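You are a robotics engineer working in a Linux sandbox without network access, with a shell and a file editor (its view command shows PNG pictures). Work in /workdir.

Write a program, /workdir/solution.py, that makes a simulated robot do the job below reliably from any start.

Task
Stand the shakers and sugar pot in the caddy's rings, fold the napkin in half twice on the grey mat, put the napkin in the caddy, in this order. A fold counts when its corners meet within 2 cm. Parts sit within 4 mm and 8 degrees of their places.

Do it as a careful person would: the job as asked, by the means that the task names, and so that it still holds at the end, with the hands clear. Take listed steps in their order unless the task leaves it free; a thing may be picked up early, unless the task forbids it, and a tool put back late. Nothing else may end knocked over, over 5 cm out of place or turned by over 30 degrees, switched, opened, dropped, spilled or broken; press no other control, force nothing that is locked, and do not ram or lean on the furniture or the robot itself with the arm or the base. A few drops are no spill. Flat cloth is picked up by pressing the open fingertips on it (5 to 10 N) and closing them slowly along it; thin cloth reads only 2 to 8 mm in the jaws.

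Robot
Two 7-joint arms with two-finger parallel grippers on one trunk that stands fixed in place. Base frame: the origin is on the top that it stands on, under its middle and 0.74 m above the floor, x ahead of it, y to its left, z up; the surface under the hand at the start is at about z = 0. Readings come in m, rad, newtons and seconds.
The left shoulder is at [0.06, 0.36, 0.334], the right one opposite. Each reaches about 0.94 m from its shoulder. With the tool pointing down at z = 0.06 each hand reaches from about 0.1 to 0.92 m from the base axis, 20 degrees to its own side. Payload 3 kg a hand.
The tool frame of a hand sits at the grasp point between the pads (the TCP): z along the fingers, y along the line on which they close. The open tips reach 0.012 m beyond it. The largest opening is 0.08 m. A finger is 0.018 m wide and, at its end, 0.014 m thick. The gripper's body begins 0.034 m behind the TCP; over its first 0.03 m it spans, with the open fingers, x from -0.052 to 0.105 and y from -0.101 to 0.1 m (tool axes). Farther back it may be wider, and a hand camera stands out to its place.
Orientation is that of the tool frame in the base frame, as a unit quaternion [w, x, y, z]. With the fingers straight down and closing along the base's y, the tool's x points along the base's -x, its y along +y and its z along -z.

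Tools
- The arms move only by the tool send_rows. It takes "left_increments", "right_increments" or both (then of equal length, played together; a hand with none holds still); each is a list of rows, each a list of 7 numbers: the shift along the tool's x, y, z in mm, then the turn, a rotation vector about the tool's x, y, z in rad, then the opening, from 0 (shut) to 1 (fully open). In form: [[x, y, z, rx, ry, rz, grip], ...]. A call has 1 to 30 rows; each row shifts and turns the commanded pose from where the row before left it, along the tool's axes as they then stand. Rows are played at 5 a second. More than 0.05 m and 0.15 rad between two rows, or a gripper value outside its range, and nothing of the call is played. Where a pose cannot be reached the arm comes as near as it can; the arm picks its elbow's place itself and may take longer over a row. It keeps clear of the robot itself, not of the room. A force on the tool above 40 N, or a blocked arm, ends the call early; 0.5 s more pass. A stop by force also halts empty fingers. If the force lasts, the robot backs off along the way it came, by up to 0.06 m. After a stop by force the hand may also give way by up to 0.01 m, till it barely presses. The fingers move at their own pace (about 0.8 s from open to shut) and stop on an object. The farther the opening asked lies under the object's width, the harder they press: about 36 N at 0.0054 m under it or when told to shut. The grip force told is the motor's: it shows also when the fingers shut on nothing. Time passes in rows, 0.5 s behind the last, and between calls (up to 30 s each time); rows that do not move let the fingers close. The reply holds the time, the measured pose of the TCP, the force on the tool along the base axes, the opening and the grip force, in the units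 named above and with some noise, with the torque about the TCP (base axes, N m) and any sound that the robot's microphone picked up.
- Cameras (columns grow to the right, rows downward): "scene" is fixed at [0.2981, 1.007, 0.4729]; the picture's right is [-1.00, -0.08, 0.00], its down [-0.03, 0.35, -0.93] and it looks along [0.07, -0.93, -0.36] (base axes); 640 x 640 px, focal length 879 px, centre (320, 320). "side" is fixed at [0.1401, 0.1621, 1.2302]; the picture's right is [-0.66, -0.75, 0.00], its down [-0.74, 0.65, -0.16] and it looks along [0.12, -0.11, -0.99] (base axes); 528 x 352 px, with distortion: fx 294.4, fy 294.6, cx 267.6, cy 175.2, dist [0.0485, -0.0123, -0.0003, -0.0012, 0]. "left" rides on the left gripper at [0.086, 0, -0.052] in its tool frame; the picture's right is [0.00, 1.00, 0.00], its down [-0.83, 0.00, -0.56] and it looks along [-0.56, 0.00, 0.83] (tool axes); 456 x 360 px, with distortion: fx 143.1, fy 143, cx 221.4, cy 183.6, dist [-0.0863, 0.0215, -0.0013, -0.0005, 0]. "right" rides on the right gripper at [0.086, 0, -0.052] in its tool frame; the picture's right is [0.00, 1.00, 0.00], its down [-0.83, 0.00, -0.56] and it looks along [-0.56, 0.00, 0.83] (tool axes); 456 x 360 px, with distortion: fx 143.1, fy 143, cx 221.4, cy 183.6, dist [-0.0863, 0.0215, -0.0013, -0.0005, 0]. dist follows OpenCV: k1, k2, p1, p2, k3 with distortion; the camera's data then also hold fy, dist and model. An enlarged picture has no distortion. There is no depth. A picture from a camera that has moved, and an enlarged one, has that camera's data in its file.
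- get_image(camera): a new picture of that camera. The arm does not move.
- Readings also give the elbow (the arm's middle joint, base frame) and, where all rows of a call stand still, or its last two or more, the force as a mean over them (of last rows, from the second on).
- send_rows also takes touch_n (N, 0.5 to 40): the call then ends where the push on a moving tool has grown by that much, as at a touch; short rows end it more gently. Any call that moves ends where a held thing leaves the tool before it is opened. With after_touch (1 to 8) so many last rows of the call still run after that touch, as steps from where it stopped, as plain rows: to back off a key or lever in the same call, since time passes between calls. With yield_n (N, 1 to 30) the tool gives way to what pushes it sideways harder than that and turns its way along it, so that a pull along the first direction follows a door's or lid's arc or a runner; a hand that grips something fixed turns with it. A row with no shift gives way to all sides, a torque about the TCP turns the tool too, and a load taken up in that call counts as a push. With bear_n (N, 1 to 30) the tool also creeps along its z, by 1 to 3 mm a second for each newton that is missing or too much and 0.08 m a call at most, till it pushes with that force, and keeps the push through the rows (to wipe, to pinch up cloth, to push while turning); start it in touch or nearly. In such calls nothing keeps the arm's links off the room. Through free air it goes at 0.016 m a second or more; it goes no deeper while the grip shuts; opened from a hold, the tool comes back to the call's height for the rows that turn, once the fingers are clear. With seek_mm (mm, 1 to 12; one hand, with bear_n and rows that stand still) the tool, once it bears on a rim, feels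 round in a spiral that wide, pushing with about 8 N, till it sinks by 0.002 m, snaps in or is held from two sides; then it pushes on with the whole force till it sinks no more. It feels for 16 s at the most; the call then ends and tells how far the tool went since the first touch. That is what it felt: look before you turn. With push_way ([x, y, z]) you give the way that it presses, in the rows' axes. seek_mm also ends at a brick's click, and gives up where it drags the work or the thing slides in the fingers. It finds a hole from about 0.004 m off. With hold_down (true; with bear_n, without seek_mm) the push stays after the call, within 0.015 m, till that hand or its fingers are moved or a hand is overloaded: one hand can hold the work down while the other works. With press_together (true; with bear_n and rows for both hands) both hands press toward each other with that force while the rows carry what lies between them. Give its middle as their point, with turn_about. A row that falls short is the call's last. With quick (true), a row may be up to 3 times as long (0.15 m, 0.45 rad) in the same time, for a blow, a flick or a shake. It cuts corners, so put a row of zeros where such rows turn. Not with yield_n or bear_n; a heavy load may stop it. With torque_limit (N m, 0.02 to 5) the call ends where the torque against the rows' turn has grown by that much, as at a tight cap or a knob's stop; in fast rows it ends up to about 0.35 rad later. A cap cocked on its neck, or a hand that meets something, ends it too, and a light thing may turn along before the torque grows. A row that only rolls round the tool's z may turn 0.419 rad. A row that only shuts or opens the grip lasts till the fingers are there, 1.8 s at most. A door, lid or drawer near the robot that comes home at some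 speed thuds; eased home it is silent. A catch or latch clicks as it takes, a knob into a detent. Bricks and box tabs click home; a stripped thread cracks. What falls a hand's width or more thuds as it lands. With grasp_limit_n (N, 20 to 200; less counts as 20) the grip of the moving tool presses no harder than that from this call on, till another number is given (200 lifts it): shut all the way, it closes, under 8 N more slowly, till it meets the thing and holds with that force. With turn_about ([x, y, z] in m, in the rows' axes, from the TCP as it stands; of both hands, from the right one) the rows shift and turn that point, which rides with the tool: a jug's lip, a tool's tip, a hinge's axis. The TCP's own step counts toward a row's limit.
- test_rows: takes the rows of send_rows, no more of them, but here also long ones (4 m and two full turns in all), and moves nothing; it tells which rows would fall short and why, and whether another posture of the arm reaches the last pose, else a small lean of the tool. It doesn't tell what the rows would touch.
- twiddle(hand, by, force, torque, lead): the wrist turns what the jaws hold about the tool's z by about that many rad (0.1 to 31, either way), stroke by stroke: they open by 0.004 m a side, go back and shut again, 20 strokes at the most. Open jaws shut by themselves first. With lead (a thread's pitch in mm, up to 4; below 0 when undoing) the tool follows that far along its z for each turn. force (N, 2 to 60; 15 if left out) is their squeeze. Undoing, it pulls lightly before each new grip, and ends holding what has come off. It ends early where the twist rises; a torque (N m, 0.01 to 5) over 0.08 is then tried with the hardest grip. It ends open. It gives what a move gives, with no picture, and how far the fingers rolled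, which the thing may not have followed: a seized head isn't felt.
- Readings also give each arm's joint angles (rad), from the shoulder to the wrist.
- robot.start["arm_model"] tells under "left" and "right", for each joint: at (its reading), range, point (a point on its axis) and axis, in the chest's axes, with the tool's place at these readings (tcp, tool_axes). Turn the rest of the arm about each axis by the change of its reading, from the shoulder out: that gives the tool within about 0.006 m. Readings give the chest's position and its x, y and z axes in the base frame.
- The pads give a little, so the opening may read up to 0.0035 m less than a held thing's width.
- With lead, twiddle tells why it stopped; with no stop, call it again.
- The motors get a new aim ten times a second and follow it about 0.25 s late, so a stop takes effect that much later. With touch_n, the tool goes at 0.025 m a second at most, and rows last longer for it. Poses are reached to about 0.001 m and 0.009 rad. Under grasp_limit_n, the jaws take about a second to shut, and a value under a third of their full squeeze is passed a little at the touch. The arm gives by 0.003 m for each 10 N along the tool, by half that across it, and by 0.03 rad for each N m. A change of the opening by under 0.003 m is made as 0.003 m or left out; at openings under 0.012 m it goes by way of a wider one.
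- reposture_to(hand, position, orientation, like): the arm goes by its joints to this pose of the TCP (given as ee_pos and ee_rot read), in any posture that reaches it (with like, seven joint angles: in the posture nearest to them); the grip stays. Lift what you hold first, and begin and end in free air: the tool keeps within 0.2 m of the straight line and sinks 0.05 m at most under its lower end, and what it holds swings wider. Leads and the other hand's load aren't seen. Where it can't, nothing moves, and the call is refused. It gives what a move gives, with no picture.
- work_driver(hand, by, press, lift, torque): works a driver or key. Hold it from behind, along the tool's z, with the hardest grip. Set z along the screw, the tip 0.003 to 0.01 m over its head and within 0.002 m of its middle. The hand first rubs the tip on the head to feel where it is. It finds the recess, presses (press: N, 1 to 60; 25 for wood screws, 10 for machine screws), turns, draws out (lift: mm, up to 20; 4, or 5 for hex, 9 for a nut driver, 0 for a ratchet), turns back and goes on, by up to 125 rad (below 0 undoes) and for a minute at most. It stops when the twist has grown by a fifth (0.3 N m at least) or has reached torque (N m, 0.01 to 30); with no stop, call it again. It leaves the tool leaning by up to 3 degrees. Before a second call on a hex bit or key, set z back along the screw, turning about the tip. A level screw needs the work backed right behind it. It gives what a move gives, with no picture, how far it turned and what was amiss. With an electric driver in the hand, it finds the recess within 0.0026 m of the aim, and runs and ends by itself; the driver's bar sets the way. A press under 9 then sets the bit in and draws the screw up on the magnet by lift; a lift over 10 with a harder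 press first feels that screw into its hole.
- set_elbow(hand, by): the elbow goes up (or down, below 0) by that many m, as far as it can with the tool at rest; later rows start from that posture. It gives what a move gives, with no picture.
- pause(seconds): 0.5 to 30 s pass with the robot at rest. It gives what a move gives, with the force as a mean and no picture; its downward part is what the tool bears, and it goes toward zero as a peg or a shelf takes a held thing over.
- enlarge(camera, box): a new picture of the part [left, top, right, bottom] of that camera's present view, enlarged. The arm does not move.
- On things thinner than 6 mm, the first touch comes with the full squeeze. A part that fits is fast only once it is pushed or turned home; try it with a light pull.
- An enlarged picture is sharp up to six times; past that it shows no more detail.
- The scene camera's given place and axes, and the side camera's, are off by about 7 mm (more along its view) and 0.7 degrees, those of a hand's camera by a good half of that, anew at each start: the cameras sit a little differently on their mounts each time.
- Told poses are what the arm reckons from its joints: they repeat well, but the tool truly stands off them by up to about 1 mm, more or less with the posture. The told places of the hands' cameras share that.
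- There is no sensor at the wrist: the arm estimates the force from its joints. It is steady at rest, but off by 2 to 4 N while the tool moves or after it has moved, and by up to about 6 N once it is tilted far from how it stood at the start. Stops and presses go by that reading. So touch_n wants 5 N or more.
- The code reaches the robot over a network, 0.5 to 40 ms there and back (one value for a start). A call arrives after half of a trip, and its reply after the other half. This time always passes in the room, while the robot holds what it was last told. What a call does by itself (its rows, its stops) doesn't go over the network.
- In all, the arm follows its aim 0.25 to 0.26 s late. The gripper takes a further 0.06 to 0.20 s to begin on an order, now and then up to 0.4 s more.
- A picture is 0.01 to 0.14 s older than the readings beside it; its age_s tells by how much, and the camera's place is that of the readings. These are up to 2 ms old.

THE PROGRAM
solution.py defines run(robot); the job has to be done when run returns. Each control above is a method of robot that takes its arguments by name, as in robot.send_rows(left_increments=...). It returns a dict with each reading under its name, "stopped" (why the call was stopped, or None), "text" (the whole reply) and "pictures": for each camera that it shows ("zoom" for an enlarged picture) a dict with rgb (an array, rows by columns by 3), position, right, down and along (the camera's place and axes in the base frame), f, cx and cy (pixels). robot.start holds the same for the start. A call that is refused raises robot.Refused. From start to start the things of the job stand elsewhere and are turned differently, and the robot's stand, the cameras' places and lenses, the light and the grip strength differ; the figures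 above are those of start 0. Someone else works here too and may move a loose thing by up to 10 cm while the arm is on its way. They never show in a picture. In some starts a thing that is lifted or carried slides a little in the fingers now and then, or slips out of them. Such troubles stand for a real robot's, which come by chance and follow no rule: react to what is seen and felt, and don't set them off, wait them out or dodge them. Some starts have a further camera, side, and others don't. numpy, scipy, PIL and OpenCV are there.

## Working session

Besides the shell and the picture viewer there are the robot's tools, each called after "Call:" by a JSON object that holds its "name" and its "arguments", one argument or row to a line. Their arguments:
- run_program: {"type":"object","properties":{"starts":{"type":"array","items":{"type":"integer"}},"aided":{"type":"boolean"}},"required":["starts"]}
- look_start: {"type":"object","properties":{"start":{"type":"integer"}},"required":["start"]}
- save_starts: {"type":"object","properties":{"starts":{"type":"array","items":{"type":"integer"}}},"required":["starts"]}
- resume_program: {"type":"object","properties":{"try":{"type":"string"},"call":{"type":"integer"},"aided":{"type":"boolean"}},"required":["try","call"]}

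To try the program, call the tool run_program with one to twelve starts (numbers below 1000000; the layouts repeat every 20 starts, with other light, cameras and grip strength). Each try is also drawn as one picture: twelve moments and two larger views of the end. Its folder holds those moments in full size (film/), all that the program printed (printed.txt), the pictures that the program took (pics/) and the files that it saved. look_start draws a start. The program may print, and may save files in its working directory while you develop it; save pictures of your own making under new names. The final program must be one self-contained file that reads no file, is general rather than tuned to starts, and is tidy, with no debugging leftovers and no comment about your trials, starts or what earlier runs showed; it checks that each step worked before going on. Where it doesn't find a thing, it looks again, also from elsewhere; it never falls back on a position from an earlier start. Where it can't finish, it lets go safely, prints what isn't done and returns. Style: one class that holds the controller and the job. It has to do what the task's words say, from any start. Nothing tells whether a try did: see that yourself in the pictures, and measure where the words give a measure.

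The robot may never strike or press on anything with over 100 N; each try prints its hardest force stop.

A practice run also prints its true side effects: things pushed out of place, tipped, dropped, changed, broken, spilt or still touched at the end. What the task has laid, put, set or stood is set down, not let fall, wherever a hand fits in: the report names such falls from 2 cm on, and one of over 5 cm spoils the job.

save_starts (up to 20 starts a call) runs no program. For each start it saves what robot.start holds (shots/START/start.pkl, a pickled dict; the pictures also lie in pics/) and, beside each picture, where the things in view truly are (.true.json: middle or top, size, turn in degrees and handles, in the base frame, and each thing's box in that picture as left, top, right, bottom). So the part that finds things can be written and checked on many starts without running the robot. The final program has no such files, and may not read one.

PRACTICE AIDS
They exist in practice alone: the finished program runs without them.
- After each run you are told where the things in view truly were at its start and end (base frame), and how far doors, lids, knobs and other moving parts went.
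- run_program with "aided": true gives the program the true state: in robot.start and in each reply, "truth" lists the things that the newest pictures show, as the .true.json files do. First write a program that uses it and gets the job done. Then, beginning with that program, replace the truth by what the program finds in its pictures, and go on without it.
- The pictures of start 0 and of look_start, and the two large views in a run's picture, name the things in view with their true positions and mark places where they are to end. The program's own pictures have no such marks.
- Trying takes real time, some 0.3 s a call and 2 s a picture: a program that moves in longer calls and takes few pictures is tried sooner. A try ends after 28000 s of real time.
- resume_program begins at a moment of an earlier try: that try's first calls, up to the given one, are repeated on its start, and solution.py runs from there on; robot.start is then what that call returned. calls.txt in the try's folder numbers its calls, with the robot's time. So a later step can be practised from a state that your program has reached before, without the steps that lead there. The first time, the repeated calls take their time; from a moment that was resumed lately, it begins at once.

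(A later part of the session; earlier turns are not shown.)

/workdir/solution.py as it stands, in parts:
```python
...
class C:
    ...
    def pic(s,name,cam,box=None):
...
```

```bash
cd /workdir; ls -R runs/002_start0 | head -80; cut -c1-330 runs/002_start0/printed.txt | grep -v "^left_\|^right_\|^chest" | head -70; cat runs/002_start0/calls.txt | cut -c1-200
```

```text
runs/002_start0:
a.pkl
b.pkl
c.pkl
calls.txt
d.pkl
e.pkl
f.pkl
film
film.png
g.pkl
h.pkl
pics
printed.txt
solution.py

runs/002_start0/film:
00_0s.png
01_0s.png
02_6s.png
03_6s.png
04_6s.png
05_6s.png
06_12s.png
07_12s.png
08_12s.png
09_12s.png
10_12s.png
11_12s.png

runs/002_start0/pics:
000_left.json
000_left.png
000_right.json
000_right.png
000_scene.json
000_scene.png
000_side.json
000_side.png
004_left.json
004_left.png
005_zoom.json
005_zoom.png
006_zoom.json
006_zoom.png
007_zoom.json
007_zoom.png
009_zoom.json
009_zoom.png
011_zoom.json
011_zoom.png
012_right.json
012_right.png
013_zoom.json
013_zoom.png
['Refused', '__class__', '__delattr__', '__dict__', '__dir__', '__doc__', '__eq__', '__firstlineno__', '__format__', '__ge__', '__getattr__', '__getattribute__', '__getstate__', '__gt__', '__hash__', '__init__', '__init_subclass__', '__le__', '__lt__', '__module__', '__ne__', '__new__', '__reduce__', '__reduce_ex__', '__repr__',
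move right [ 0.45 -0.3   0.3 ] 13 real 3.03 3.1 [0.4493, -0.3003, 0.2995] None []
t: 3.1
right joints allow a turn about the tool's z of: [2.793, -4.538]
[{'name': 'shaker', 'centre': [0.137, 0.21, 0.037], 'size': [0.034, 0.033, 0.073], 'yaw': 102.0, 'tilt': 0, 'foot_top_z': [0.0, 0.073]}, {'name': 'shaker', 'centre': [0.464, 0.287, 0.037], 'size': [0.034, 0.033, 0.073], 'yaw': 108.0, 'tilt': 0, 'foot_top_z': [0.0, 0.073]}, {'name': 'sugar pot', 'centre': [0.249, 0.316, 0.037], '
move left [0.33 0.15 0.25] 12 real 3.1 6.1 [0.3292, 0.149, 0.2499] None []
a real 0.96 None ['stopped', 'text', 'taken', 'truth', 'pictures']
left {'position': array([0.2619, 0.1495, 0.3259]), 'right': array([-0.   ,  1.   ,  0.001]), 'down': array([ 9.554e-01, -3.000e-04,  2.955e-01]), 'along': array([ 0.2955,  0.001 , -0.9554]), 'f': 143.1, 'cx': 221.4, 'cy': 183.6, 'fy': 143.0, 'dist': array([-0.0863,  0.0215, -0.0013, -0.0005,  0.    ]), 'model': 'radial', 'age_s'
taken
[{'name': 'shaker', 'centre': [0.137, 0.21, 0.037], 'size': [0.034, 0.033, 0.073], 'yaw': 102.0, 'tilt': 0, 'foot_top_z': [0.0, 0.073]}, {'name': 'shaker', 'centre': [0.464, 0.287, 0.037], 'size': [0.034, 0.033, 0.073], 'yaw': 108.0, 'tilt': 0, 'foot_top_z': [0.0, 0.073]}, {'name': 'sugar pot', 'centre': [0.249, 0.316, 0.037], '
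b real 0.5 None ['stopped', 'text', '1.66 times; it has an f, cx and cy of its own', 'truth', 'pictures']
zoom {'position': array([0.2619, 0.1496, 0.3259]), 'right': array([-0.e+00,  1.e+00,  5.e-04]), 'down': array([ 9.554e-01, -2.000e-04,  2.954e-01]), 'along': array([ 2.954e-01,  5.000e-04, -9.554e-01]), 'f': 237.6, 'cx': 211.8, 'cy': 259.8, 'age_s': 0.038, 'rgb': (360, 456, 3)}
1.66 times; it has an f, cx and cy of its own
[{'name': 'shaker', 'centre': [0.137, 0.21, 0.037], 'size': [0.034, 0.033, 0.073], 'yaw': 102.0, 'tilt': 0, 'foot_top_z': [0.0, 0.073]}, {'name': 'shaker', 'centre': [0.464, 0.287, 0.037], 'size': [0.034, 0.033, 0.073], 'yaw': 108.0, 'tilt': 0, 'foot_top_z': [0.0, 0.073]}, {'name': 'sugar pot', 'centre': [0.249, 0.316, 0.037], '
c real 0.48 None ['stopped', 'text', '0.91 times; it has an f, cx and cy of its own', 'truth', 'pictures']
zoom {'position': array([0.262 , 0.1496, 0.326 ]), 'right': array([1.e-04, 1.e+00, 2.e-04]), 'down': array([ 9.554e-01, -1.000e-04,  2.954e-01]), 'along': array([ 2.954e-01,  2.000e-04, -9.554e-01]), 'f': 130.5, 'cx': 222.3, 'cy': 182.3, 'age_s': 0.024, 'rgb': (360, 456, 3)}
d real 0.44 None ['stopped', 'text', '5.55 times; it has an f, cx and cy of its own', 'truth', 'pictures']
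zoom {'position': array([0.262 , 0.1497, 0.326 ]), 'right': array([ 1.e-04,  1.e+00, -1.e-04]), 'down': array([0.9554, 0.    , 0.2953]), 'along': array([ 2.953e-01, -1.000e-04, -9.554e-01]), 'f': 794.2, 'cx': 188.9, 'cy': 603.3, 'age_s': 0.044, 'rgb': (360, 456, 3)}
move left [0.47  0.125 0.2  ] 6 real 1.86 7.9 [0.4705, 0.1249, 0.1995] None []
e real 0.61 None ['stopped', 'text', '1.32 times; it has an f, cx and cy of its own', 'truth', 'pictures']
zoom {'position': array([0.4036, 0.1252, 0.2754]), 'right': array([ 9.0e-04,  1.0e+00, -1.2e-03]), 'down': array([ 9.560e-01, -5.000e-04,  2.935e-01]), 'along': array([ 0.2935, -0.0014, -0.956 ]), 'f': 189.4, 'cx': 222.4, 'cy': 234.6, 'age_s': 0.032, 'rgb': (360, 456, 3)}
move left [0.35 0.3  0.2 ] 8 real 1.75 10.0 [0.3503, 0.2997, 0.1994] None []
f real 0.54 None ['stopped', 'text', '1.32 times; it has an f, cx and cy of its own', 'truth', 'pictures']
zoom {'position': array([0.2833, 0.3001, 0.2754]), 'right': array([ 5.0e-04,  1.0e+00, -4.1e-03]), 'down': array([9.549e-01, 8.000e-04, 2.969e-01]), 'along': array([ 0.2969, -0.004 , -0.9549]), 'f': 189.4, 'cx': 222.4, 'cy': 234.6, 'age_s': 0.043, 'rgb': (360, 456, 3)}
g real 0.51 None ['stopped', 'text', 'taken', 'truth', 'pictures']
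right {'position': array([ 0.3637, -0.2998,  0.3514]), 'right': array([-2.5e-03,  1.0e+00, -4.0e-04]), 'down': array([0.8268, 0.0022, 0.5626]), 'along': array([ 0.5626,  0.0011, -0.8268]), 'f': 143.1, 'cx': 221.4, 'cy': 183.6, 'fy': 143.0, 'dist': array([-0.0863,  0.0215, -0.0013, -0.0005,  0.    ]), 'model': 'radial', 'age_s': 
h real 0.71 None ['stopped', 'text', '2.91 times; it has an f, cx and cy of its own', 'truth', 'pictures']
zoom {'position': array([0.2981, 1.007 , 0.4729]), 'right': array([-0.9971, -0.0756,  0.    ]), 'down': array([-0.0269,  0.3548, -0.9345]), 'along': array([ 0.0707, -0.9319, -0.3558]), 'f': 2557.7, 'cx': 58.2, 'cy': -174.5, 'age_s': 0.062, 'rgb': (640, 640, 3)}
t: 11.6
1 3.1 s send_rows
2 6.1 s send_rows
3 6.1 s get_image
4 6.1 s enlarge
5 6.1 s enlarge
6 6.2 s enlarge
7 7.9 s send_rows
8 7.9 s enlarge
9 10.0 s send_rows
10 10.1 s enlarge
11 10.1 s get_image
12 10.1 s enlarge
13 11.6 s pause
```

```bash
cd /workdir; cat > mont.py <<'EOF'
import sys,cv2,numpy as np
out=sys.argv[1]; cols=int(sys.argv[2]); w=int(sys.argv[3]); fs=sys.argv[4:]
ims=[cv2.imread(f) for f in fs]
h=max(int(i.shape[0]*w/i.shape[1]) for i in ims)
T=[]
for f,i in zip(fs,ims):
    hh=int(i.shape[0]*w/i.shape[1])
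    t=np.zeros((h,w,3),np.uint8); t[:hh]=cv2.resize(i,(w,hh),interpolation=cv2.INTER_AREA if w<i.shape[1] else cv2.INTER_CUBIC)
    cv2.putText(t,f.split('/')[-1][:-4],(4,14),0,0.5,(0,0,255),1); T.append(t)
while len(T)%cols: T.append(np.zeros_like(T[0]))
cv2.imwrite(out,np.vstack([np.hstack(T[r:r+cols]) for r in range(0,len(T),cols)]))
EOF
P=runs/002_start0/pics; python3 mont.py v/m.png 3 600 $P/004_left.png $P/005_zoom.png $P/007_zoom.png $P/009_zoom.png $P/011_zoom.png $P/012_right.png
```

```text
(no output)
```

View /workdir/v/m.png

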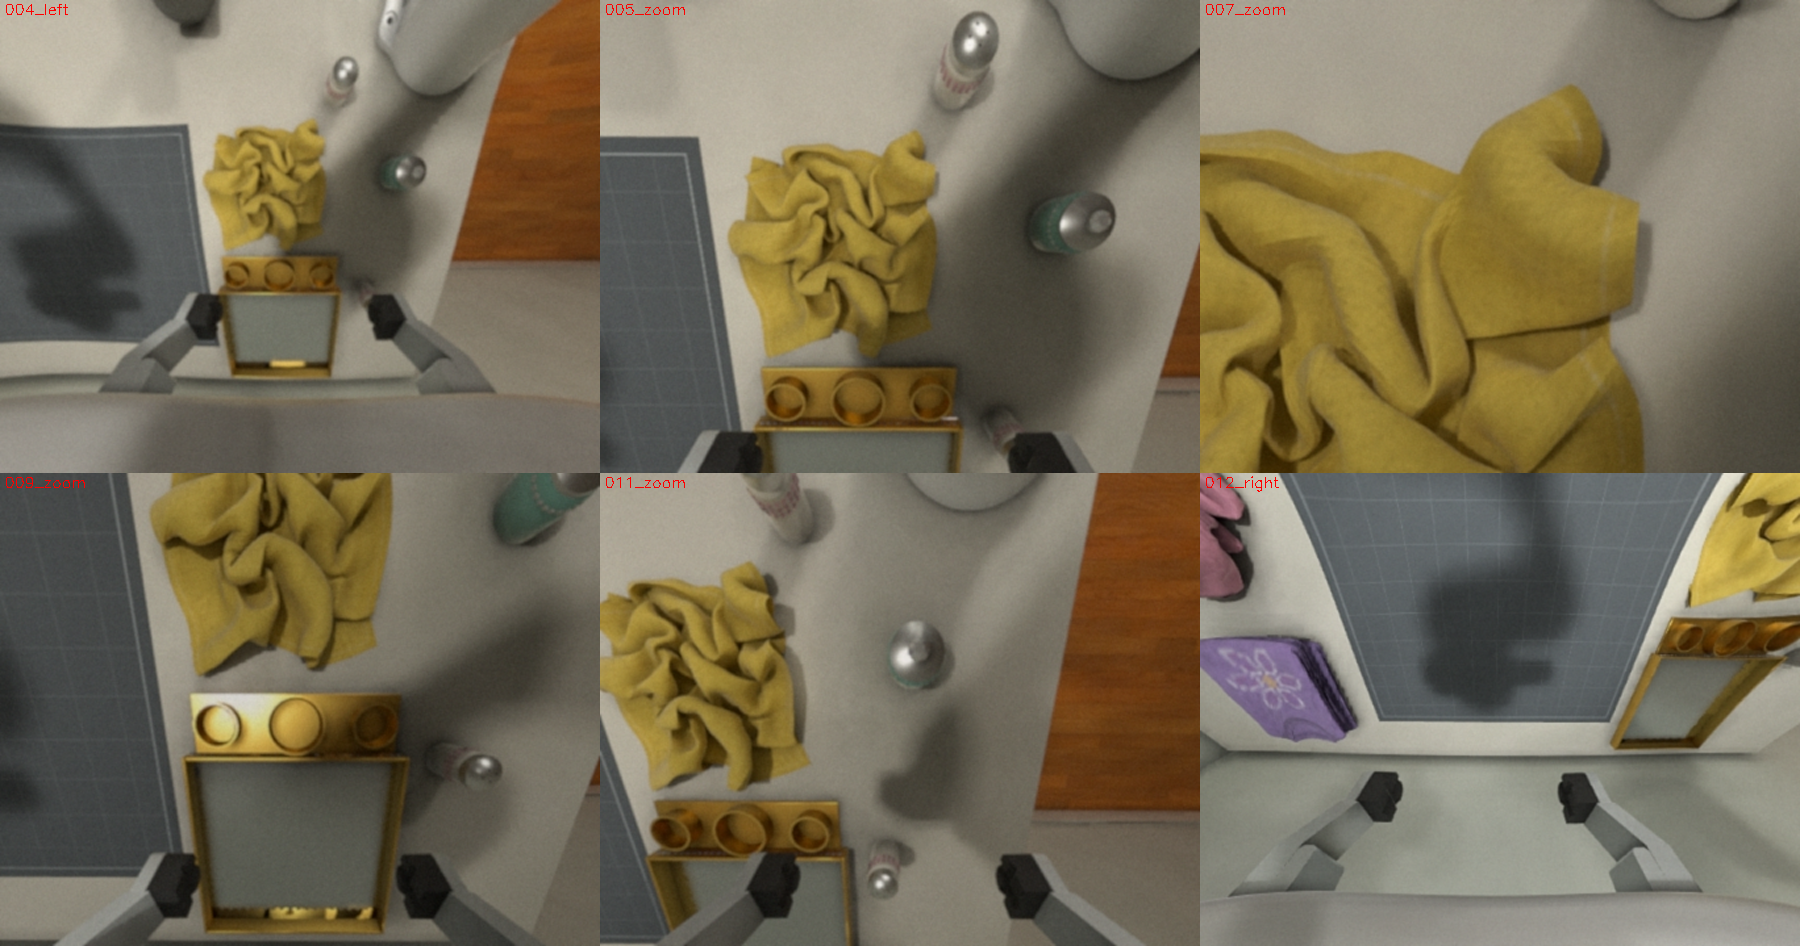

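View /workdir/runs/002_start0/pics/013_zoom.png

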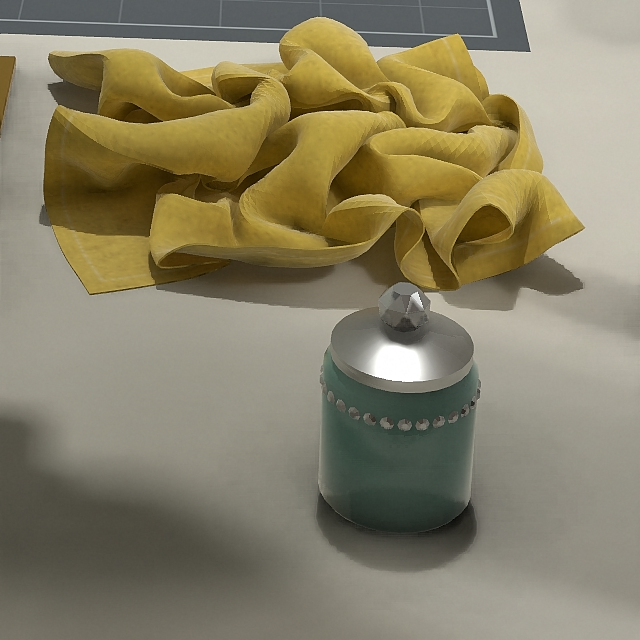

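```bash
cd /workdir; cat > kin.py <<'EOF'
import numpy as np,pickle
from scipy.spatial.transform import Rotation as Rot
from scipy.optimize import least_squares
S=pickle.load(open('/workdir/shots/0/start.pkl','rb'))
def fk(h,q,pts=False):
    m=S['arm_model'][h]; R=np.eye(3); t=np.zeros(3); P=[]
    for i in range(7):
        a=np.array(m['axis'][i]);a=a/np.linalg.norm(a);p=np.array(m['point'][i])
        P.append(R@p+t+[0,0,.334])
        Ri=Rot.from_rotvec(a*(q[i]-m['at'][i])).as_matrix()
        t=R@(p-Ri@p)+t; R=R@Ri
    p=R@np.array(m['tcp'])+t+[0,0,.334]; Rt=R@np.array(m['tool_axes']).T
    return (p,Rt,P) if pts else (p,Rt)
def down(yaw=0.0, pitch=0.0,roll=0):
    return (Rot.from_euler('z',yaw)*Rot.from_euler('y',pitch)*Rot.from_euler('x',roll)).as_matrix()@np.diag([-1.,1,-1])
def ik(h,p,R,q0=None):
    m=S['arm_model'][h]; lo,hi=np.array(m['range']).T
    if q0 is None:
        az=np.arctan2(p[1]-m['point'][0][1],p[0]-.06)
        q0=np.array([az*m['axis'][0][2],0.3,0,2.0,0,0.8,0.])
    def f(q):
        pp,RR=fk(h,q); return np.r_[pp-p,0.2*Rot.from_matrix(RR@R.T).as_rotvec(),1e-4*(q-q0)]
    r=least_squares(f,np.clip(q0,lo+1e-3,hi-1e-3),bounds=(lo,hi),max_nfev=60)
    return r.x,np.linalg.norm(r.fun[:6])
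if __name__=='__main__':
    for h in('left','right'):
        print(h)
        for x in (0.15,0.2,0.25,0.3,0.4,0.5,0.6):
            print(x,' '.join('%3d'%(1000*ik(h,np.array([x,y,0.012]),down())[1]) for y in np.arange(0.2,-0.6,-0.05)))
        print('y  ',' '.join('%3d'%round(100*y) for y in np.arange(0.2,-0.6,-0.05)))
EOF
python3 kin.py
cat > ortho.py <<'EOF'
import numpy as np,cv2
def project(pic,P):
    d=np.asarray(P,float)-pic['position']
    z=d@pic['along']; x=d@pic['right']/z; y=d@pic['down']/z
    if 'dist' in pic:
        k1,k2,p1,p2,k3=pic['dist']; r2=x*x+y*y; k=1+k1*r2+k2*r2*r2+k3*r2**3
        x,y=x*k+2*p1*x*y+p2*(r2+2*x*x),y*k+p1*(r2+2*y*y)+2*p2*x*y
    uv=np.stack([pic['f']*x+pic['cx']-.5,pic.get('fy',pic['f'])*y+pic['cy']-.5],-1)
    uv[z<0.01]=-1e4
    return uv
def ortho(pic,x0,x1,y0,y1,res=0.001,z=0):
    X,Y=np.meshgrid(np.arange(x0,x1,res),np.arange(y0,y1,res),indexing='ij')
    uv=project(pic,np.stack([X,Y,X*0+z],-1)).astype(np.float32)
    return cv2.remap(pic['rgb'],uv[...,0],uv[...,1],cv2.INTER_LINEAR)
def grid(im,x0,y0,res,step=0.1):
    im=im.copy()
    for k in range(-20,20):
        r=int(round((k*step-x0)/res)); c=int(round((k*step-y0)/res))
        if 0<=r<im.shape[0]: cv2.line(im,(0,r),(im.shape[1],r),(0,255,255),1); cv2.putText(im,'%.2f'%(k*step),(2,r-2),0,.4,(255,0,0))
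        if 0<=c<im.shape[1]: cv2.line(im,(c,0),(c,im.shape[0]),(0,255,255),1); cv2.putText(im,'%.2f'%(k*step),(c+2,12),0,.4,(255,0,0))
    return im
EOF
python3 -c "
from ortho import *; import pickle
a=pickle.load(open('runs/002_start0/g.pkl','rb')); b=pickle.load(open('shots/2/start.pkl','rb'))['pictures']['side']
ims=[grid(ortho(p,-.1,.85,-1.1,.6,.0016),-.1,-1.1,.0016) for p in (a,b)]
cv2.imwrite('v/m.png',np.vstack(ims)[:,:,::-1])"
```

```text
left
0.15   0   0   0   0   0   0   0   0   0   0   0   0   0  12  48  87
0.2   0   0   0   0   0   0   0   0   0   0   0   0   0  17  53  92
0.25   0   0   0   0   0   0   0   0   0   0   0   0   0  24  61  99
0.3   0   0   0   0   0   0   0   0   0   0   0   0   0  34  70 108
0.4   0   0   0   0   0   0   0   0   0   0   0   0  25  59  95 133
0.5   0   0   0   0   0   0   0   0   0   0   0  26  59  93 128 166
0.6   0   0   0   0   0   0   0   0   0  11  39  69 101 135 170 206
y    20  15  10   5   0  -5 -10 -15 -20 -25 -30 -35 -40 -45 -50 -55
right
0.15   0   0   0   0   0   0   0   0   0   0   0   4   1   0   0   0
0.2   0   0   0   0   0   0   0   0   0   0   0   0   0   0   0   0
0.25   0   0   0   0   0   0   0   0   0   0   0   0   0   0   0   0
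0.3   0   0   0   0   0   0   0   0   0   0   0   0   0   0   0   0
0.4   0   0   0   0   0   0   0   0   0   0   0   0   0   0   0   0
0.5   0   0   0   0   0   0   0   0   0   0   0   0   0   0   0   0
0.6   0   0   0   0   0   0   0   0   0   0   0   0   0   0   0   0
y    20  15  10   5   0  -5 -10 -15 -20 -25 -30 -35 -40 -45 -50 -55
```

View /workdir/v/m.png

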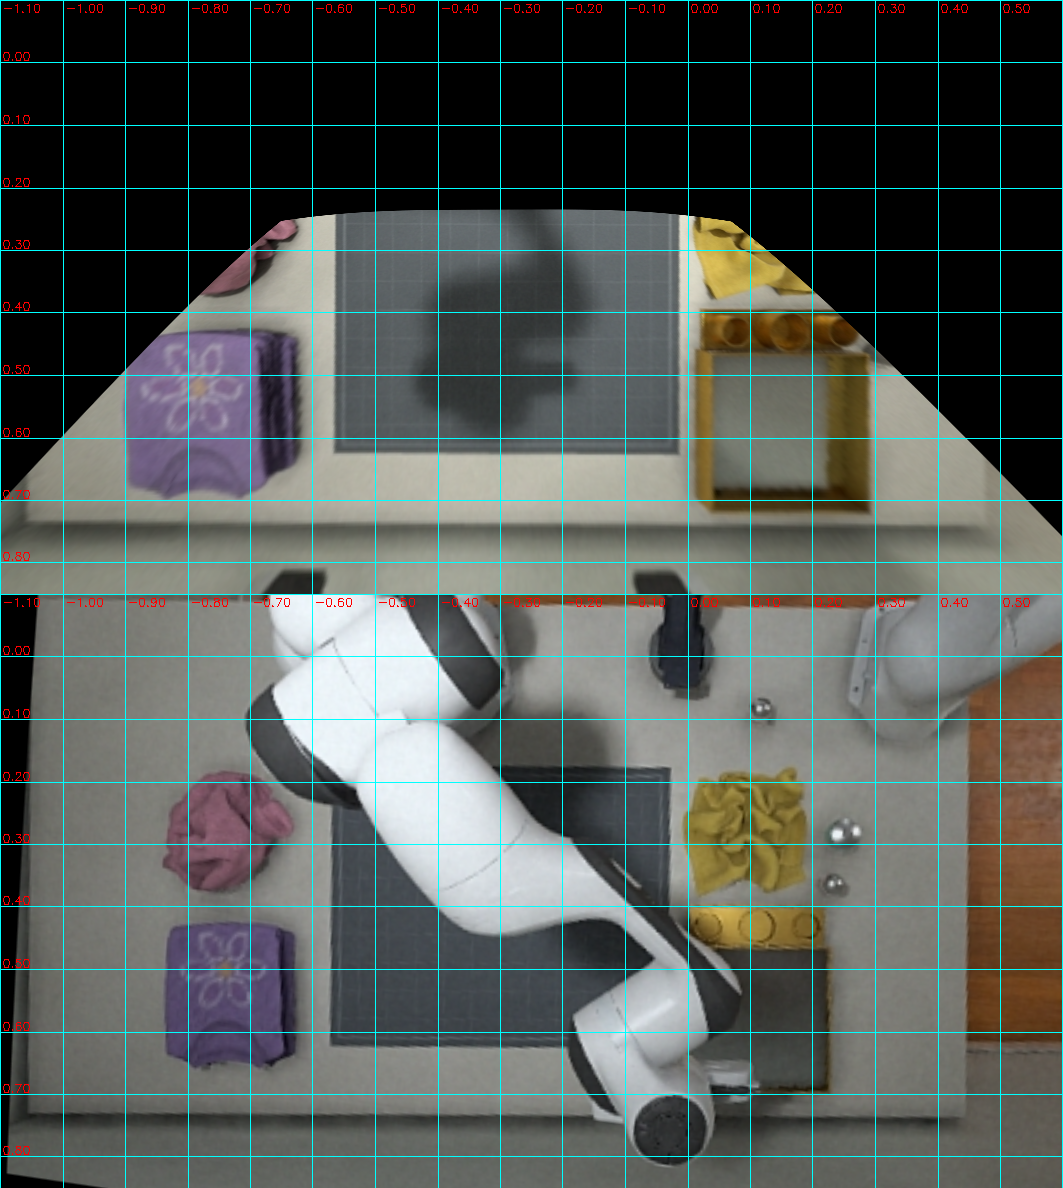

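```bash
cd /workdir; cat > base.py <<'EOF'
import numpy as np, time, pickle, cv2
from scipy.spatial.transform import Rotation as Rot
np.set_printoptions(precision=4,suppress=True,linewidth=200)
H=('left','right')
def q2R(q): return Rot.from_quat([q[1],q[2],q[3],q[0]])
def down(yaw=0.0, pitch=0.0, roll=0.0):
    return Rot.from_euler('z',yaw)*Rot.from_euler('y',pitch)*Rot.from_euler('x',roll)*Rot.from_matrix(np.diag([-1.,1,-1]))

class C:
    def __init__(s,robot):
        s.r=robot; s.last=robot.start
        if 'left_ee_pos' not in s.last: s.last=robot.pause(seconds=0.5)
        s.g={h:(s.last[h+'_grip_width']/0.08 if s.last[h+'_grip_width']>0.012 else 0.) for h in H}; s.n=0
        s.g={h:min(1.,v) for h,v in s.g.items()}
    def pos(s,h): return np.array(s.last[h+'_ee_pos'])
    def rot(s,h): return q2R(s.last[h+'_ee_rot'])
    def send(s,rows,**kw):
        s.last=s.r.send_rows(**{h+'_increments':[[float(x) for x in r] for r in rr] for h,rr in rows.items()},**kw)
        return s.last
    def go(s,step=0.03,turn=0.12,quiet=False,**a):
        """left=[(p,R,g),...] waypoints"""
        W={h:a.pop(h) for h in H if h in a}
        W={h:(w if isinstance(w,list) else [w]) for h,w in W.items()}
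        cur={h:(s.pos(h),s.rot(h),s.g[h]) for h in W}; rows={h:[] for h in W}
        for k in range(len(next(iter(W.values())))):
            tg={}
            for h in W:
                w=tuple(W[h][k])+(None,None)
                tg[h]=(cur[h][0] if w[0] is None else np.array(w[0],float),cur[h][1] if w[1] is None else w[1],cur[h][2] if w[2] is None else w[2])
            n=int(max([1]+[max(np.ceil(np.linalg.norm(tg[h][0]-cur[h][0])/step),np.ceil((cur[h][1].inv()*tg[h][1]).magnitude()/turn)) for h in W]))
            for h in W:
                p,R,g=cur[h]; rv=(R.inv()*tg[h][1]).as_rotvec()/n; d=(tg[h][0]-p)/n
                for i in range(n):
                    rows[h].append(list(R.inv().apply(d)*1000)+list(rv)+[g+(tg[h][2]-g)*(i+1)/n]); R=R*Rot.from_rotvec(rv)
            cur=tg
        N=len(next(iter(rows.values())))
        for i in range(0,N,30):
            s.send({h:r[i:i+30] for h,r in rows.items()},**a)
            if s.last['stopped']: break
        for h in W: s.g[h]=cur[h][2]
        if not quiet:
            for h in W: print('go',h,cur[h][0],'err',(s.pos(h)-cur[h][0])*1000,'F',s.last[h+'_ft_force'],'w',s.last[h+'_grip_width'],s.last['stopped'],'t',s.last['t'])
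            s.extra()
    def extra(s):
        for l in s.last['text'].split('\n'):
            if not l.startswith(('left_','right_','chest','t:','left joints','right joints')): print('   >>',l)
    def grip(s,h,g,n=1,**kw):
        s.send({h:[[0]*6+[s.g[h]+(g-s.g[h])*(i+1)/n] for i in range(n)]},**kw); s.g[h]=g
    def pinch(s,h,xy,R,w=0.03,f=7,z0=0.017,n=10):
        s.go(**{h:[(list(xy)+[0.08],R,w/0.08),(list(xy)+[z0+0.01],R)]})
        s.go(step=0.005,**{h:(list(xy)+[z0],R)})
        g=w/0.08
        s.send({h:[[0]*6+[g]]*5+[[0]*6+[g*(1-(i+1)/n)] for i in range(n)]+[[0]*7]*2},bear_n=f); s.g[h]=0
        print('pinch',h,s.pos(h),'F',s.last[h+'_ft_force'],'w',s.last[h+'_grip_width'],s.last[h+'_gripper_force'],s.last['stopped'],s.last['t']); s.extra()
    def pic(s,cam,box=None,name=None):
        r=s.r.get_image(camera=cam) if box is None else s.r.enlarge(camera=cam,box=[int(b) for b in box])
        p=next(iter(r['pictures'].values()))
        if name: pickle.dump(dict(p),open(name+'.pkl','wb'))
        return p
    def zoom_at(s,cam,P,size):
        p=s.r.start['pictures'][cam] if cam in getattr(s.r.start,'get',lambda *a:{})('pictures',{}) and cam in('scene','side') else s.pic(cam)
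        d=np.array(P)-p['position']; z=d@p['along']; u=p['f']*(d@p['right'])/z+p['cx']; v=p['f']*(d@p['down'])/z+p['cy']; r=p['f']*size/z/2
        Hh,Ww=p['rgb'].shape[:2]
        return s.pic(cam,[max(0,u-r),max(0,v-r),min(Ww,u+r),min(Hh,v+r)])
    def nap(s,tag=''):
        for t in s.last.get('truth',[]):
            if t['name']=='napkin':
                print('NAP',tag,{k:v for k,v in t.items() if k not in('name','corners','box')}); return np.array(t.get('own_corners',t.get('corners')))
EOF
cat > e.py <<'EOF'
def run(robot):
    c=C(robot)
    c.go(right=([0.35,-0.1,0.2],down()),left=([0.35,0.35,0.25],down()))
    K=c.nap()
    # far right corner with right hand
    c.pinch('right',K[2][:2]+[-0.018,0.018],down(0))
    c.nap('pinched'); c.zoom_at('scene',K[2],0.15); c.pic('right')
    c.go(right=(c.pos('right')+[0,0,0.04],),step=0.01)
    c.nap('lifted'); c.zoom_at('scene',K[2]+[0,0,.03],0.15); c.pic('right')
    c.go(right=([0.33,-0.12,0.06],),step=0.02)
    K=c.nap('pulled'); c.pic('scene')
    c.pinch('left',K[3][:2]+[-0.018,-0.018],down(0))
    c.go(left=(c.pos('left')+[0,0,0.04],),step=0.01)
    c.nap('lifted'); c.zoom_at('scene',K[3]+[0,0,.03],0.15); c.pic('left')
    c.go(left=([0.33,0.13,0.42],),right=([0.33,-0.13,0.42],),step=0.02)
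    c.nap('up'); c.pic('side'); c.pic('left'); c.pic('scene')
    for d in (0.14,0.15,0.16,0.17):
        c.go(left=([0.33,d,0.42],),right=([0.33,-d,0.42],),step=0.005)
        c.nap(d)
    c.pic('scene');c.pic('left');c.pic('side')
EOF
cat base.py e.py > solution.py
```

```text
(no output)
```

Call:
{"name": "run_program", "arguments": {
  "starts": [1],
  "aided": true
}}

```text
start 1: the program ran to its end; ended at 35 s after 28 calls; force stops 0; side effects: spring napkin is still touched; picture: runs/003_start1/film.png
truly, at the start (base frame, m): shaker middle [0.232, 0.28, 0.037], turned 112.0 degrees; shaker middle [0.421, 0.312, 0.037], turned 122.0 degrees; sugar pot middle [0.34, 0.346, 0.037], turned 117.0 degrees; napkin middle [0.276, 0.108, 0.014], its own corners [[0.219, 0.187, 0.001], [0.19, 0.031, 0.001], [0.351, 0.022, 0.001], [0.353, 0.205, 0.001]], 30% lying open; grey mat top [0.4, -0.285, 0.0], turned 90.0 degrees; caddy top [0.575, 0.125, 0.005], turned 90.0 degrees; caddy middle [0.544, 0.125, 0.013], turned 90.0 degrees
truly, at the end (base frame, m): shaker middle [0.232, 0.28, 0.037], turned 112.0 degrees; shaker middle [0.421, 0.312, 0.037], turned 122.0 degrees; sugar pot middle [0.34, 0.346, 0.037], turned 117.0 degrees; napkin middle [0.316, 0.169, 0.232], its own corners [[0.357, 0.155, 0.226], [0.275, 0.193, 0.034], [0.347, 0.158, 0.087], [0.319, 0.21, 0.337]], 14% lying open; grey mat top [0.4, -0.285, 0.0], turned 90.0 degrees; caddy top [0.575, 0.125, 0.005], turned 90.0 degrees
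ulled {'centre': [0.278, 0.106, 0.013], 'top_z': 0.041, 'own_corners': [[0.219, 0.187, 0.001], [0.19, 0.03, 0.001], [0.346, 0.013, 0.001], [0.353, 0.205, 0.001]], 'lies_open': 0.32}
go left [0.335 0.187 0.027] err [ 0.7  0.3 -0.5] F [0.6, 0.2, -1.3] w 0.03 None t 20.1
go left [0.335 0.187 0.017] err [ 0.1 -0.1  0.3] F [1.2, -2.5, 0.1] w 0.03 None t 21.1
pinch left [0.3351 0.1863 0.0147] F [1.3, -1.2, 5.5] w 0.0014 41.1 None 25.2
go left [0.3351 0.1863 0.0547] err [ 0.   0.2 -1.9] F [2.7, -2.0, -0.5] w 0.0014 None t 26.5
NAP lifted {'centre': [0.28, 0.113, 0.015], 'top_z': 0.068, 'own_corners': [[0.201, 0.211, 0.001], [0.19, 0.029, 0.001], [0.346, 0.014, 0.001], [0.371, 0.216, 0.001]], 'lies_open': 0.35}
go left [0.33 0.13 0.42] err [ 0.5  0.6 -0.4] F [-0.1, -0.7, 0.5] w 0.0014 None t 30.9
go right [ 0.33 -0.13  0.42] err [-0.3  1.2  0.7] F [0.9, -0.9, 0.5] w 0.0 None t 30.9
NAP up {'centre': [0.319, 0.125, 0.232], 'top_z': 0.425, 'own_corners': [[0.361, 0.116, 0.228], [0.284, 0.139, 0.033], [0.357, 0.119, 0.087], [0.323, 0.169, 0.337]], 'lies_open': 0.15}
go left [0.33 0.14 0.42] err [-1.1 -0.2  0.3] F [2.2, -2.3, 0.4] w 0.0014 None t 32.1
go right [ 0.33 -0.14  0.42] err [ 0.5 -0.2  0.4] F [0.0, 1.0, -0.2] w 0.0 None t 32.1
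NAP 0.14 {'centre': [0.316, 0.138, 0.232], 'top_z': 0.426, 'own_corners': [[0.356, 0.128, 0.227], [0.279, 0.159, 0.034], [0.35, 0.13, 0.088], [0.32, 0.18, 0.338]], 'lies_open': 0.14}
go left [0.33 0.15 0.42] err [ 0.3  0.2 -0.1] F [3.3, -0.5, 0.8] w 0.0014 None t 33.2
go right [ 0.33 -0.15  0.42] err [-0.2 -0.2  0.1] F [0.5, 0.1, -0.3] w 0.0 None t 33.2
NAP 0.15 {'centre': [0.318, 0.149, 0.232], 'top_z': 0.426, 'own_corners': [[0.356, 0.139, 0.226], [0.279, 0.173, 0.034], [0.349, 0.141, 0.087], [0.321, 0.191, 0.338]], 'lies_open': 0.14}
go left [0.33 0.16 0.42] err [ 0.9  0.1 -0.3] F [2.5, -2.1, 0.1] w 0.0014 None t 34.1
go right [ 0.33 -0.16  0.42] err [-0.6  0.1 -0.2] F [0.1, 1.4, 0.0] w 0.0 None t 34.1
NAP 0.16 {'centre': [0.318, 0.16, 0.231], 'top_z': 0.425, 'own_corners': [[0.361, 0.152, 0.226], [0.282, 0.182, 0.034], [0.35, 0.156, 0.087], [0.322, 0.201, 0.337]], 'lies_open': 0.14}
go left [0.33 0.17 0.42] err [-0.8 -0.3 -0.3] F [2.3, -2.0, 0.2] w 0.0014 None t 35.2
go right [ 0.33 -0.17  0.42] err [0.4 0.2 0.1] F [-0.4, 0.9, -0.9] w 0.0 None t 35.2
NAP 0.17 {'centre': [0.316, 0.17, 0.232], 'top_z': 0.426, 'own_corners': [[0.356, 0.157, 0.226], [0.277, 0.193, 0.034], [0.346, 0.162, 0.087], [0.32, 0.21, 0.337]], 'lies_open': 0.14}
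```

```bash
cd /workdir; R=runs/003_start1; head -16 $R/printed.txt | cut -c1-250; python3 mont.py v/m.png 4 480 $(ls $R/pics/*.png | grep -v "/000_" | head -12)
```

```text
go left [0.35 0.35 0.25] err [-0.5 -0.4  0. ] F [2.1, 0.3, 1.2] w 0.08 None t 2.6
go right [ 0.35 -0.1   0.2 ] err [ 0.2 -0.3  0.7] F [0.8, 0.3, 1.5] w 0.08 None t 2.6
NAP  {'centre': [0.276, 0.108, 0.014], 'top_z': 0.043, 'own_corners': [[0.219, 0.187, 0.001], [0.19, 0.031, 0.001], [0.351, 0.022, 0.001], [0.353, 0.205, 0.001]], 'lies_open': 0.3}
go right [0.333 0.04  0.027] err [-0.8 -1.1 -1. ] F [-0.3, 0.0, 0.7] w 0.03 None t 4.9
go right [0.333 0.04  0.017] err [-0.2  0.6 -0.4] F [-0.8, -0.9, 0.5] w 0.03 None t 5.8
pinch right [0.3336 0.0416 0.0139] F [0.4, -1.7, 7.6] w 0.0 32.7 None 13.3
NAP pinched {'centre': [0.278, 0.107, 0.013], 'top_z': 0.042, 'own_corners': [[0.219, 0.187, 0.001], [0.19, 0.031, 0.001], [0.346, 0.015, 0.001], [0.353, 0.205, 0.001]], 'lies_open': 0.31}
go right [0.3336 0.0416 0.0539] err [-0.5 -1.3 -2.9] F [-0.5, -1.0, 0.8] w 0.0 None t 14.9
NAP lifted {'centre': [0.278, 0.106, 0.013], 'top_z': 0.041, 'own_corners': [[0.219, 0.187, 0.001], [0.19, 0.03, 0.001], [0.346, 0.013, 0.001], [0.353, 0.205, 0.001]], 'lies_open': 0.32}
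go right [ 0.33 -0.12  0.06] err [-0.1 -0.3 -0.6] F [2.3, -0.7, 0.1] w 0.0 None t 17.2
NAP pulled {'centre': [0.278, 0.106, 0.013], 'top_z': 0.041, 'own_corners': [[0.219, 0.187, 0.001], [0.19, 0.03, 0.001], [0.346, 0.013, 0.001], [0.353, 0.205, 0.001]], 'lies_open': 0.32}
go left [0.335 0.187 0.027] err [ 0.7  0.3 -0.5] F [0.6, 0.2, -1.3] w 0.03 None t 20.1
go left [0.335 0.187 0.017] err [ 0.1 -0.1  0.3] F [1.2, -2.5, 0.1] w 0.03 None t 21.1
pinch left [0.3351 0.1863 0.0147] F [1.3, -1.2, 5.5] w 0.0014 41.1 None 25.2
go left [0.3351 0.1863 0.0547] err [ 0.   0.2 -1.9] F [2.7, -2.0, -0.5] w 0.0014 None t 26.5
NAP lifted {'centre': [0.28, 0.113, 0.015], 'top_z': 0.068, 'own_corners': [[0.201, 0.211, 0.001], [0.19, 0.029, 0.001], [0.346, 0.014, 0.001], [0.371, 0.216, 0.001]], 'lies_open': 0.35}
```

View /workdir/v/m.png

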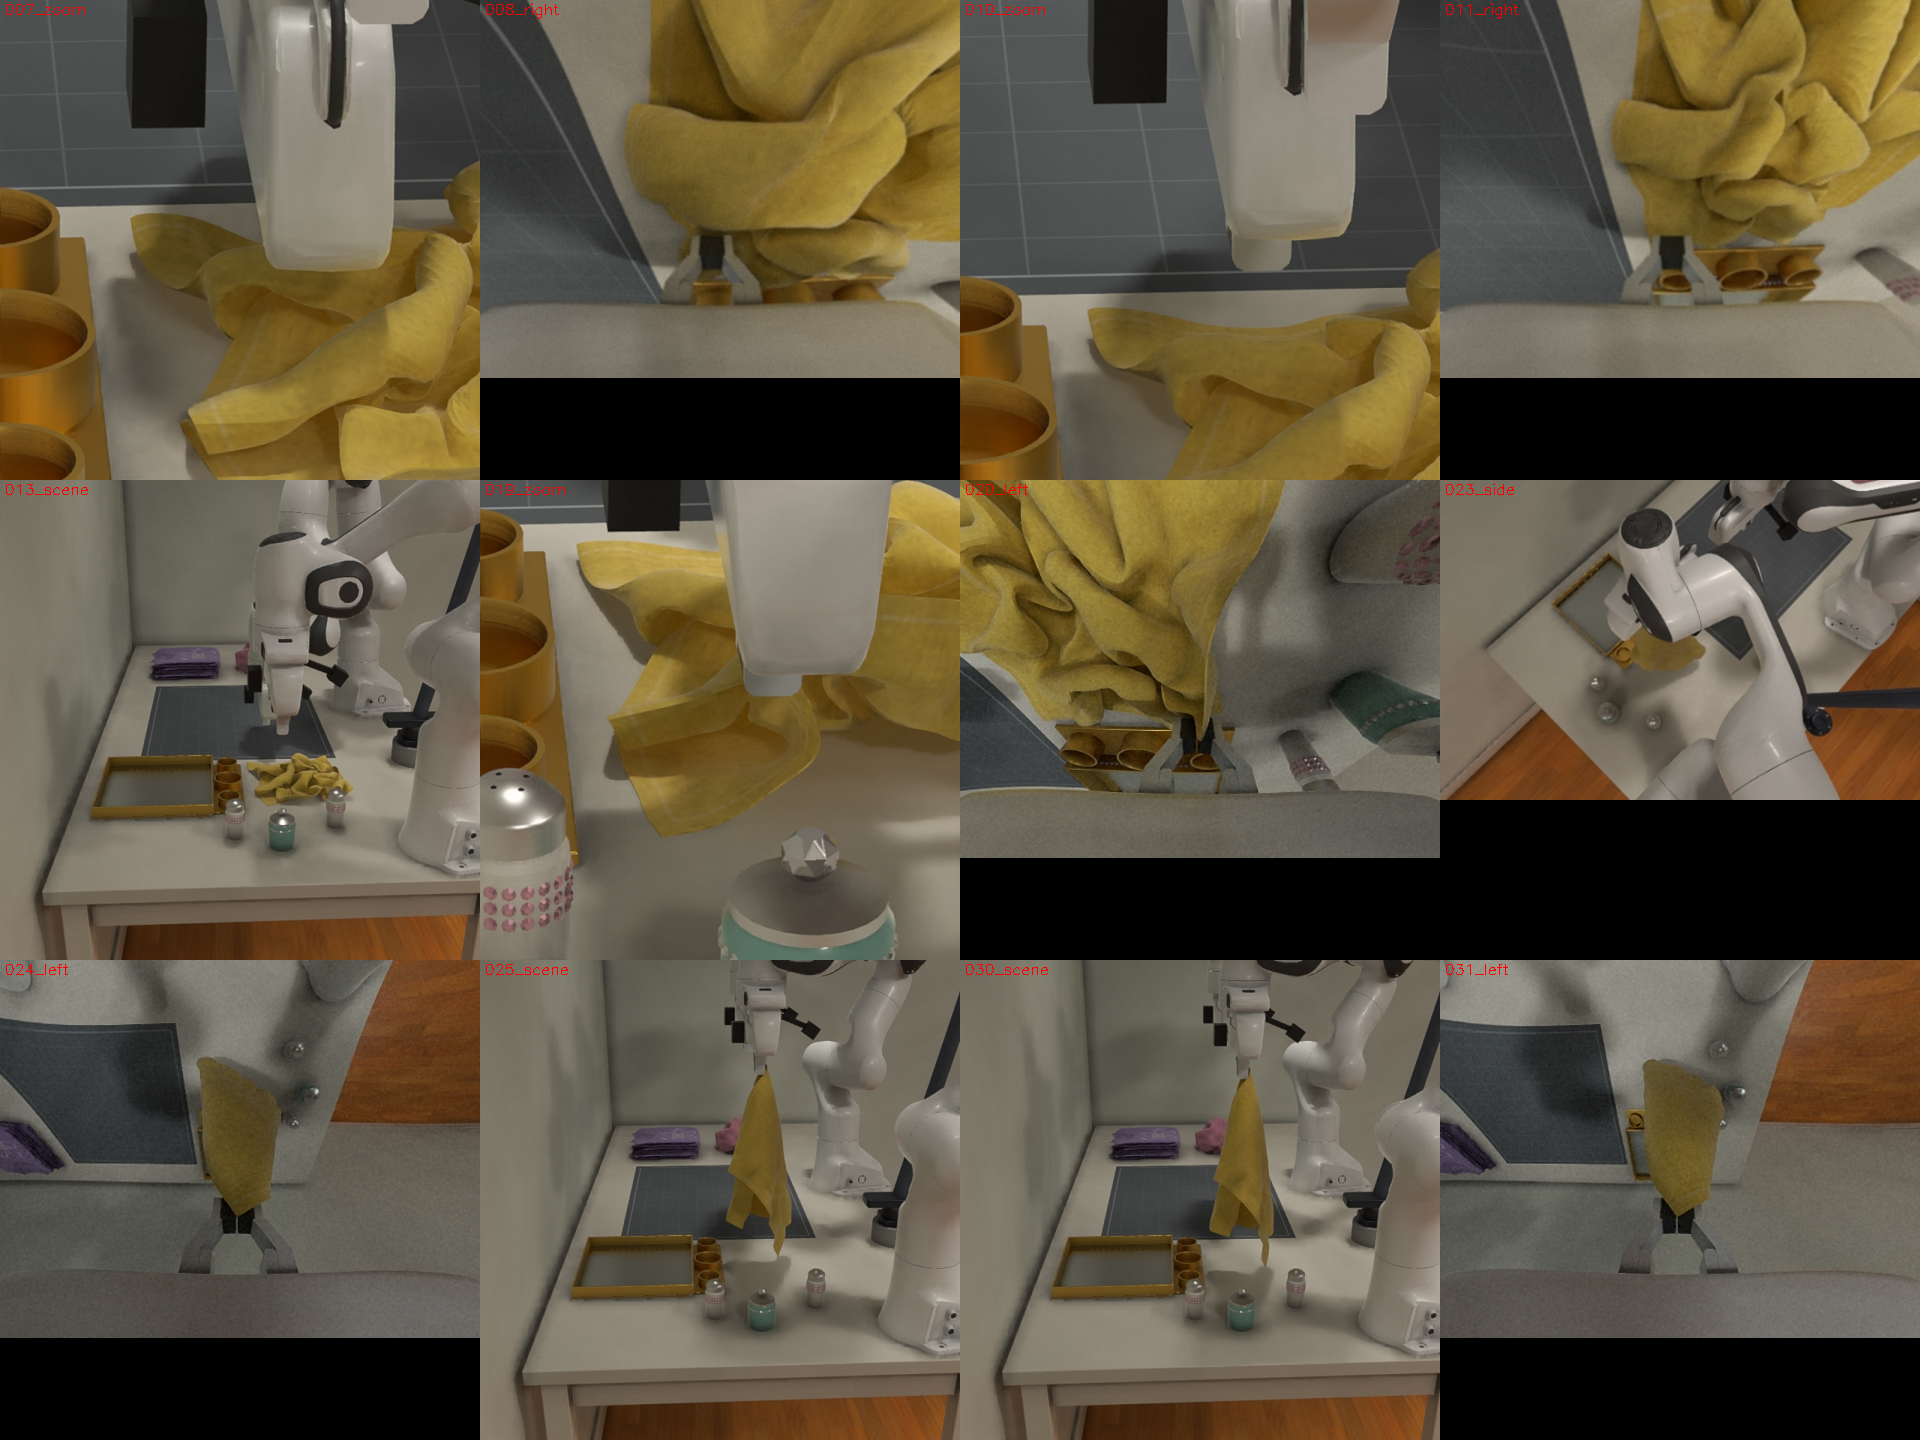

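```bash
cd /workdir; cat >> base.py <<'EOF'
    def top(s,h='right',at=(0.4,-0.23),z=0.33,name=None):
        s.go(quiet=True,step=0.045,**{h:[(np.r_[s.pos(h)[:2],max(0.12,s.pos(h)[2])],),([at[0]+0.09,at[1],z],down(0,0.45),1.0)]})
        return s.pic(h,[130,60,320,230],name)
def yaw_for(direction,ref=0.0):
    """yaw so that jaws close along direction"""
    y=np.arctan2(direction[1],direction[0])-np.pi/2
    return (y-ref+np.pi/2)%np.pi-np.pi/2+ref
EOF
cat > e.py <<'EOF'
def run(robot):
    c=C(robot)
    c.go(right=([0.35,-0.1,0.2],down()),left=([0.35,0.45,0.25],down()))
    T=np.array([[0.25,-0.08],[0.25,-0.39],[0.56,-0.39],[0.56,-0.08]])
    plan=[(2,[0.42,-0.14]),(1,[0.22,-0.2]),(2,T[2]),(1,T[1]),(3,T[3]),(0,T[0]),(2,T[2]),(1,T[1]),(3,T[3]),(0,T[0])]
    for i,t in plan:
        c.pic('side'); c.last=robot.pause(seconds=0.5); K=c.nap(i)
        u=K[:,:2].mean(0)-K[i,:2]; u/=np.linalg.norm(u)
        p=K[i,:2]+u*0.033
        c.pinch('right',p,down(yaw_for(u,0.3)),w=0.04,f=9)
        ut=T.mean(0)-T[i]; ut/=np.linalg.norm(ut)
        c.go(right=(c.pos('right')+[0,0,0.03],),step=0.01); c.nap('lift'); c.pic('right')
        c.go(right=[(np.r_[t+ut*0.02,0.04],),(np.r_[t+ut*0.02,0.018],)],step=0.02)
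        c.grip('right',0.4,3)
        c.top()
    c.nap('end')
EOF
cat base.py e.py > solution.py
```

```text
(no output)
```

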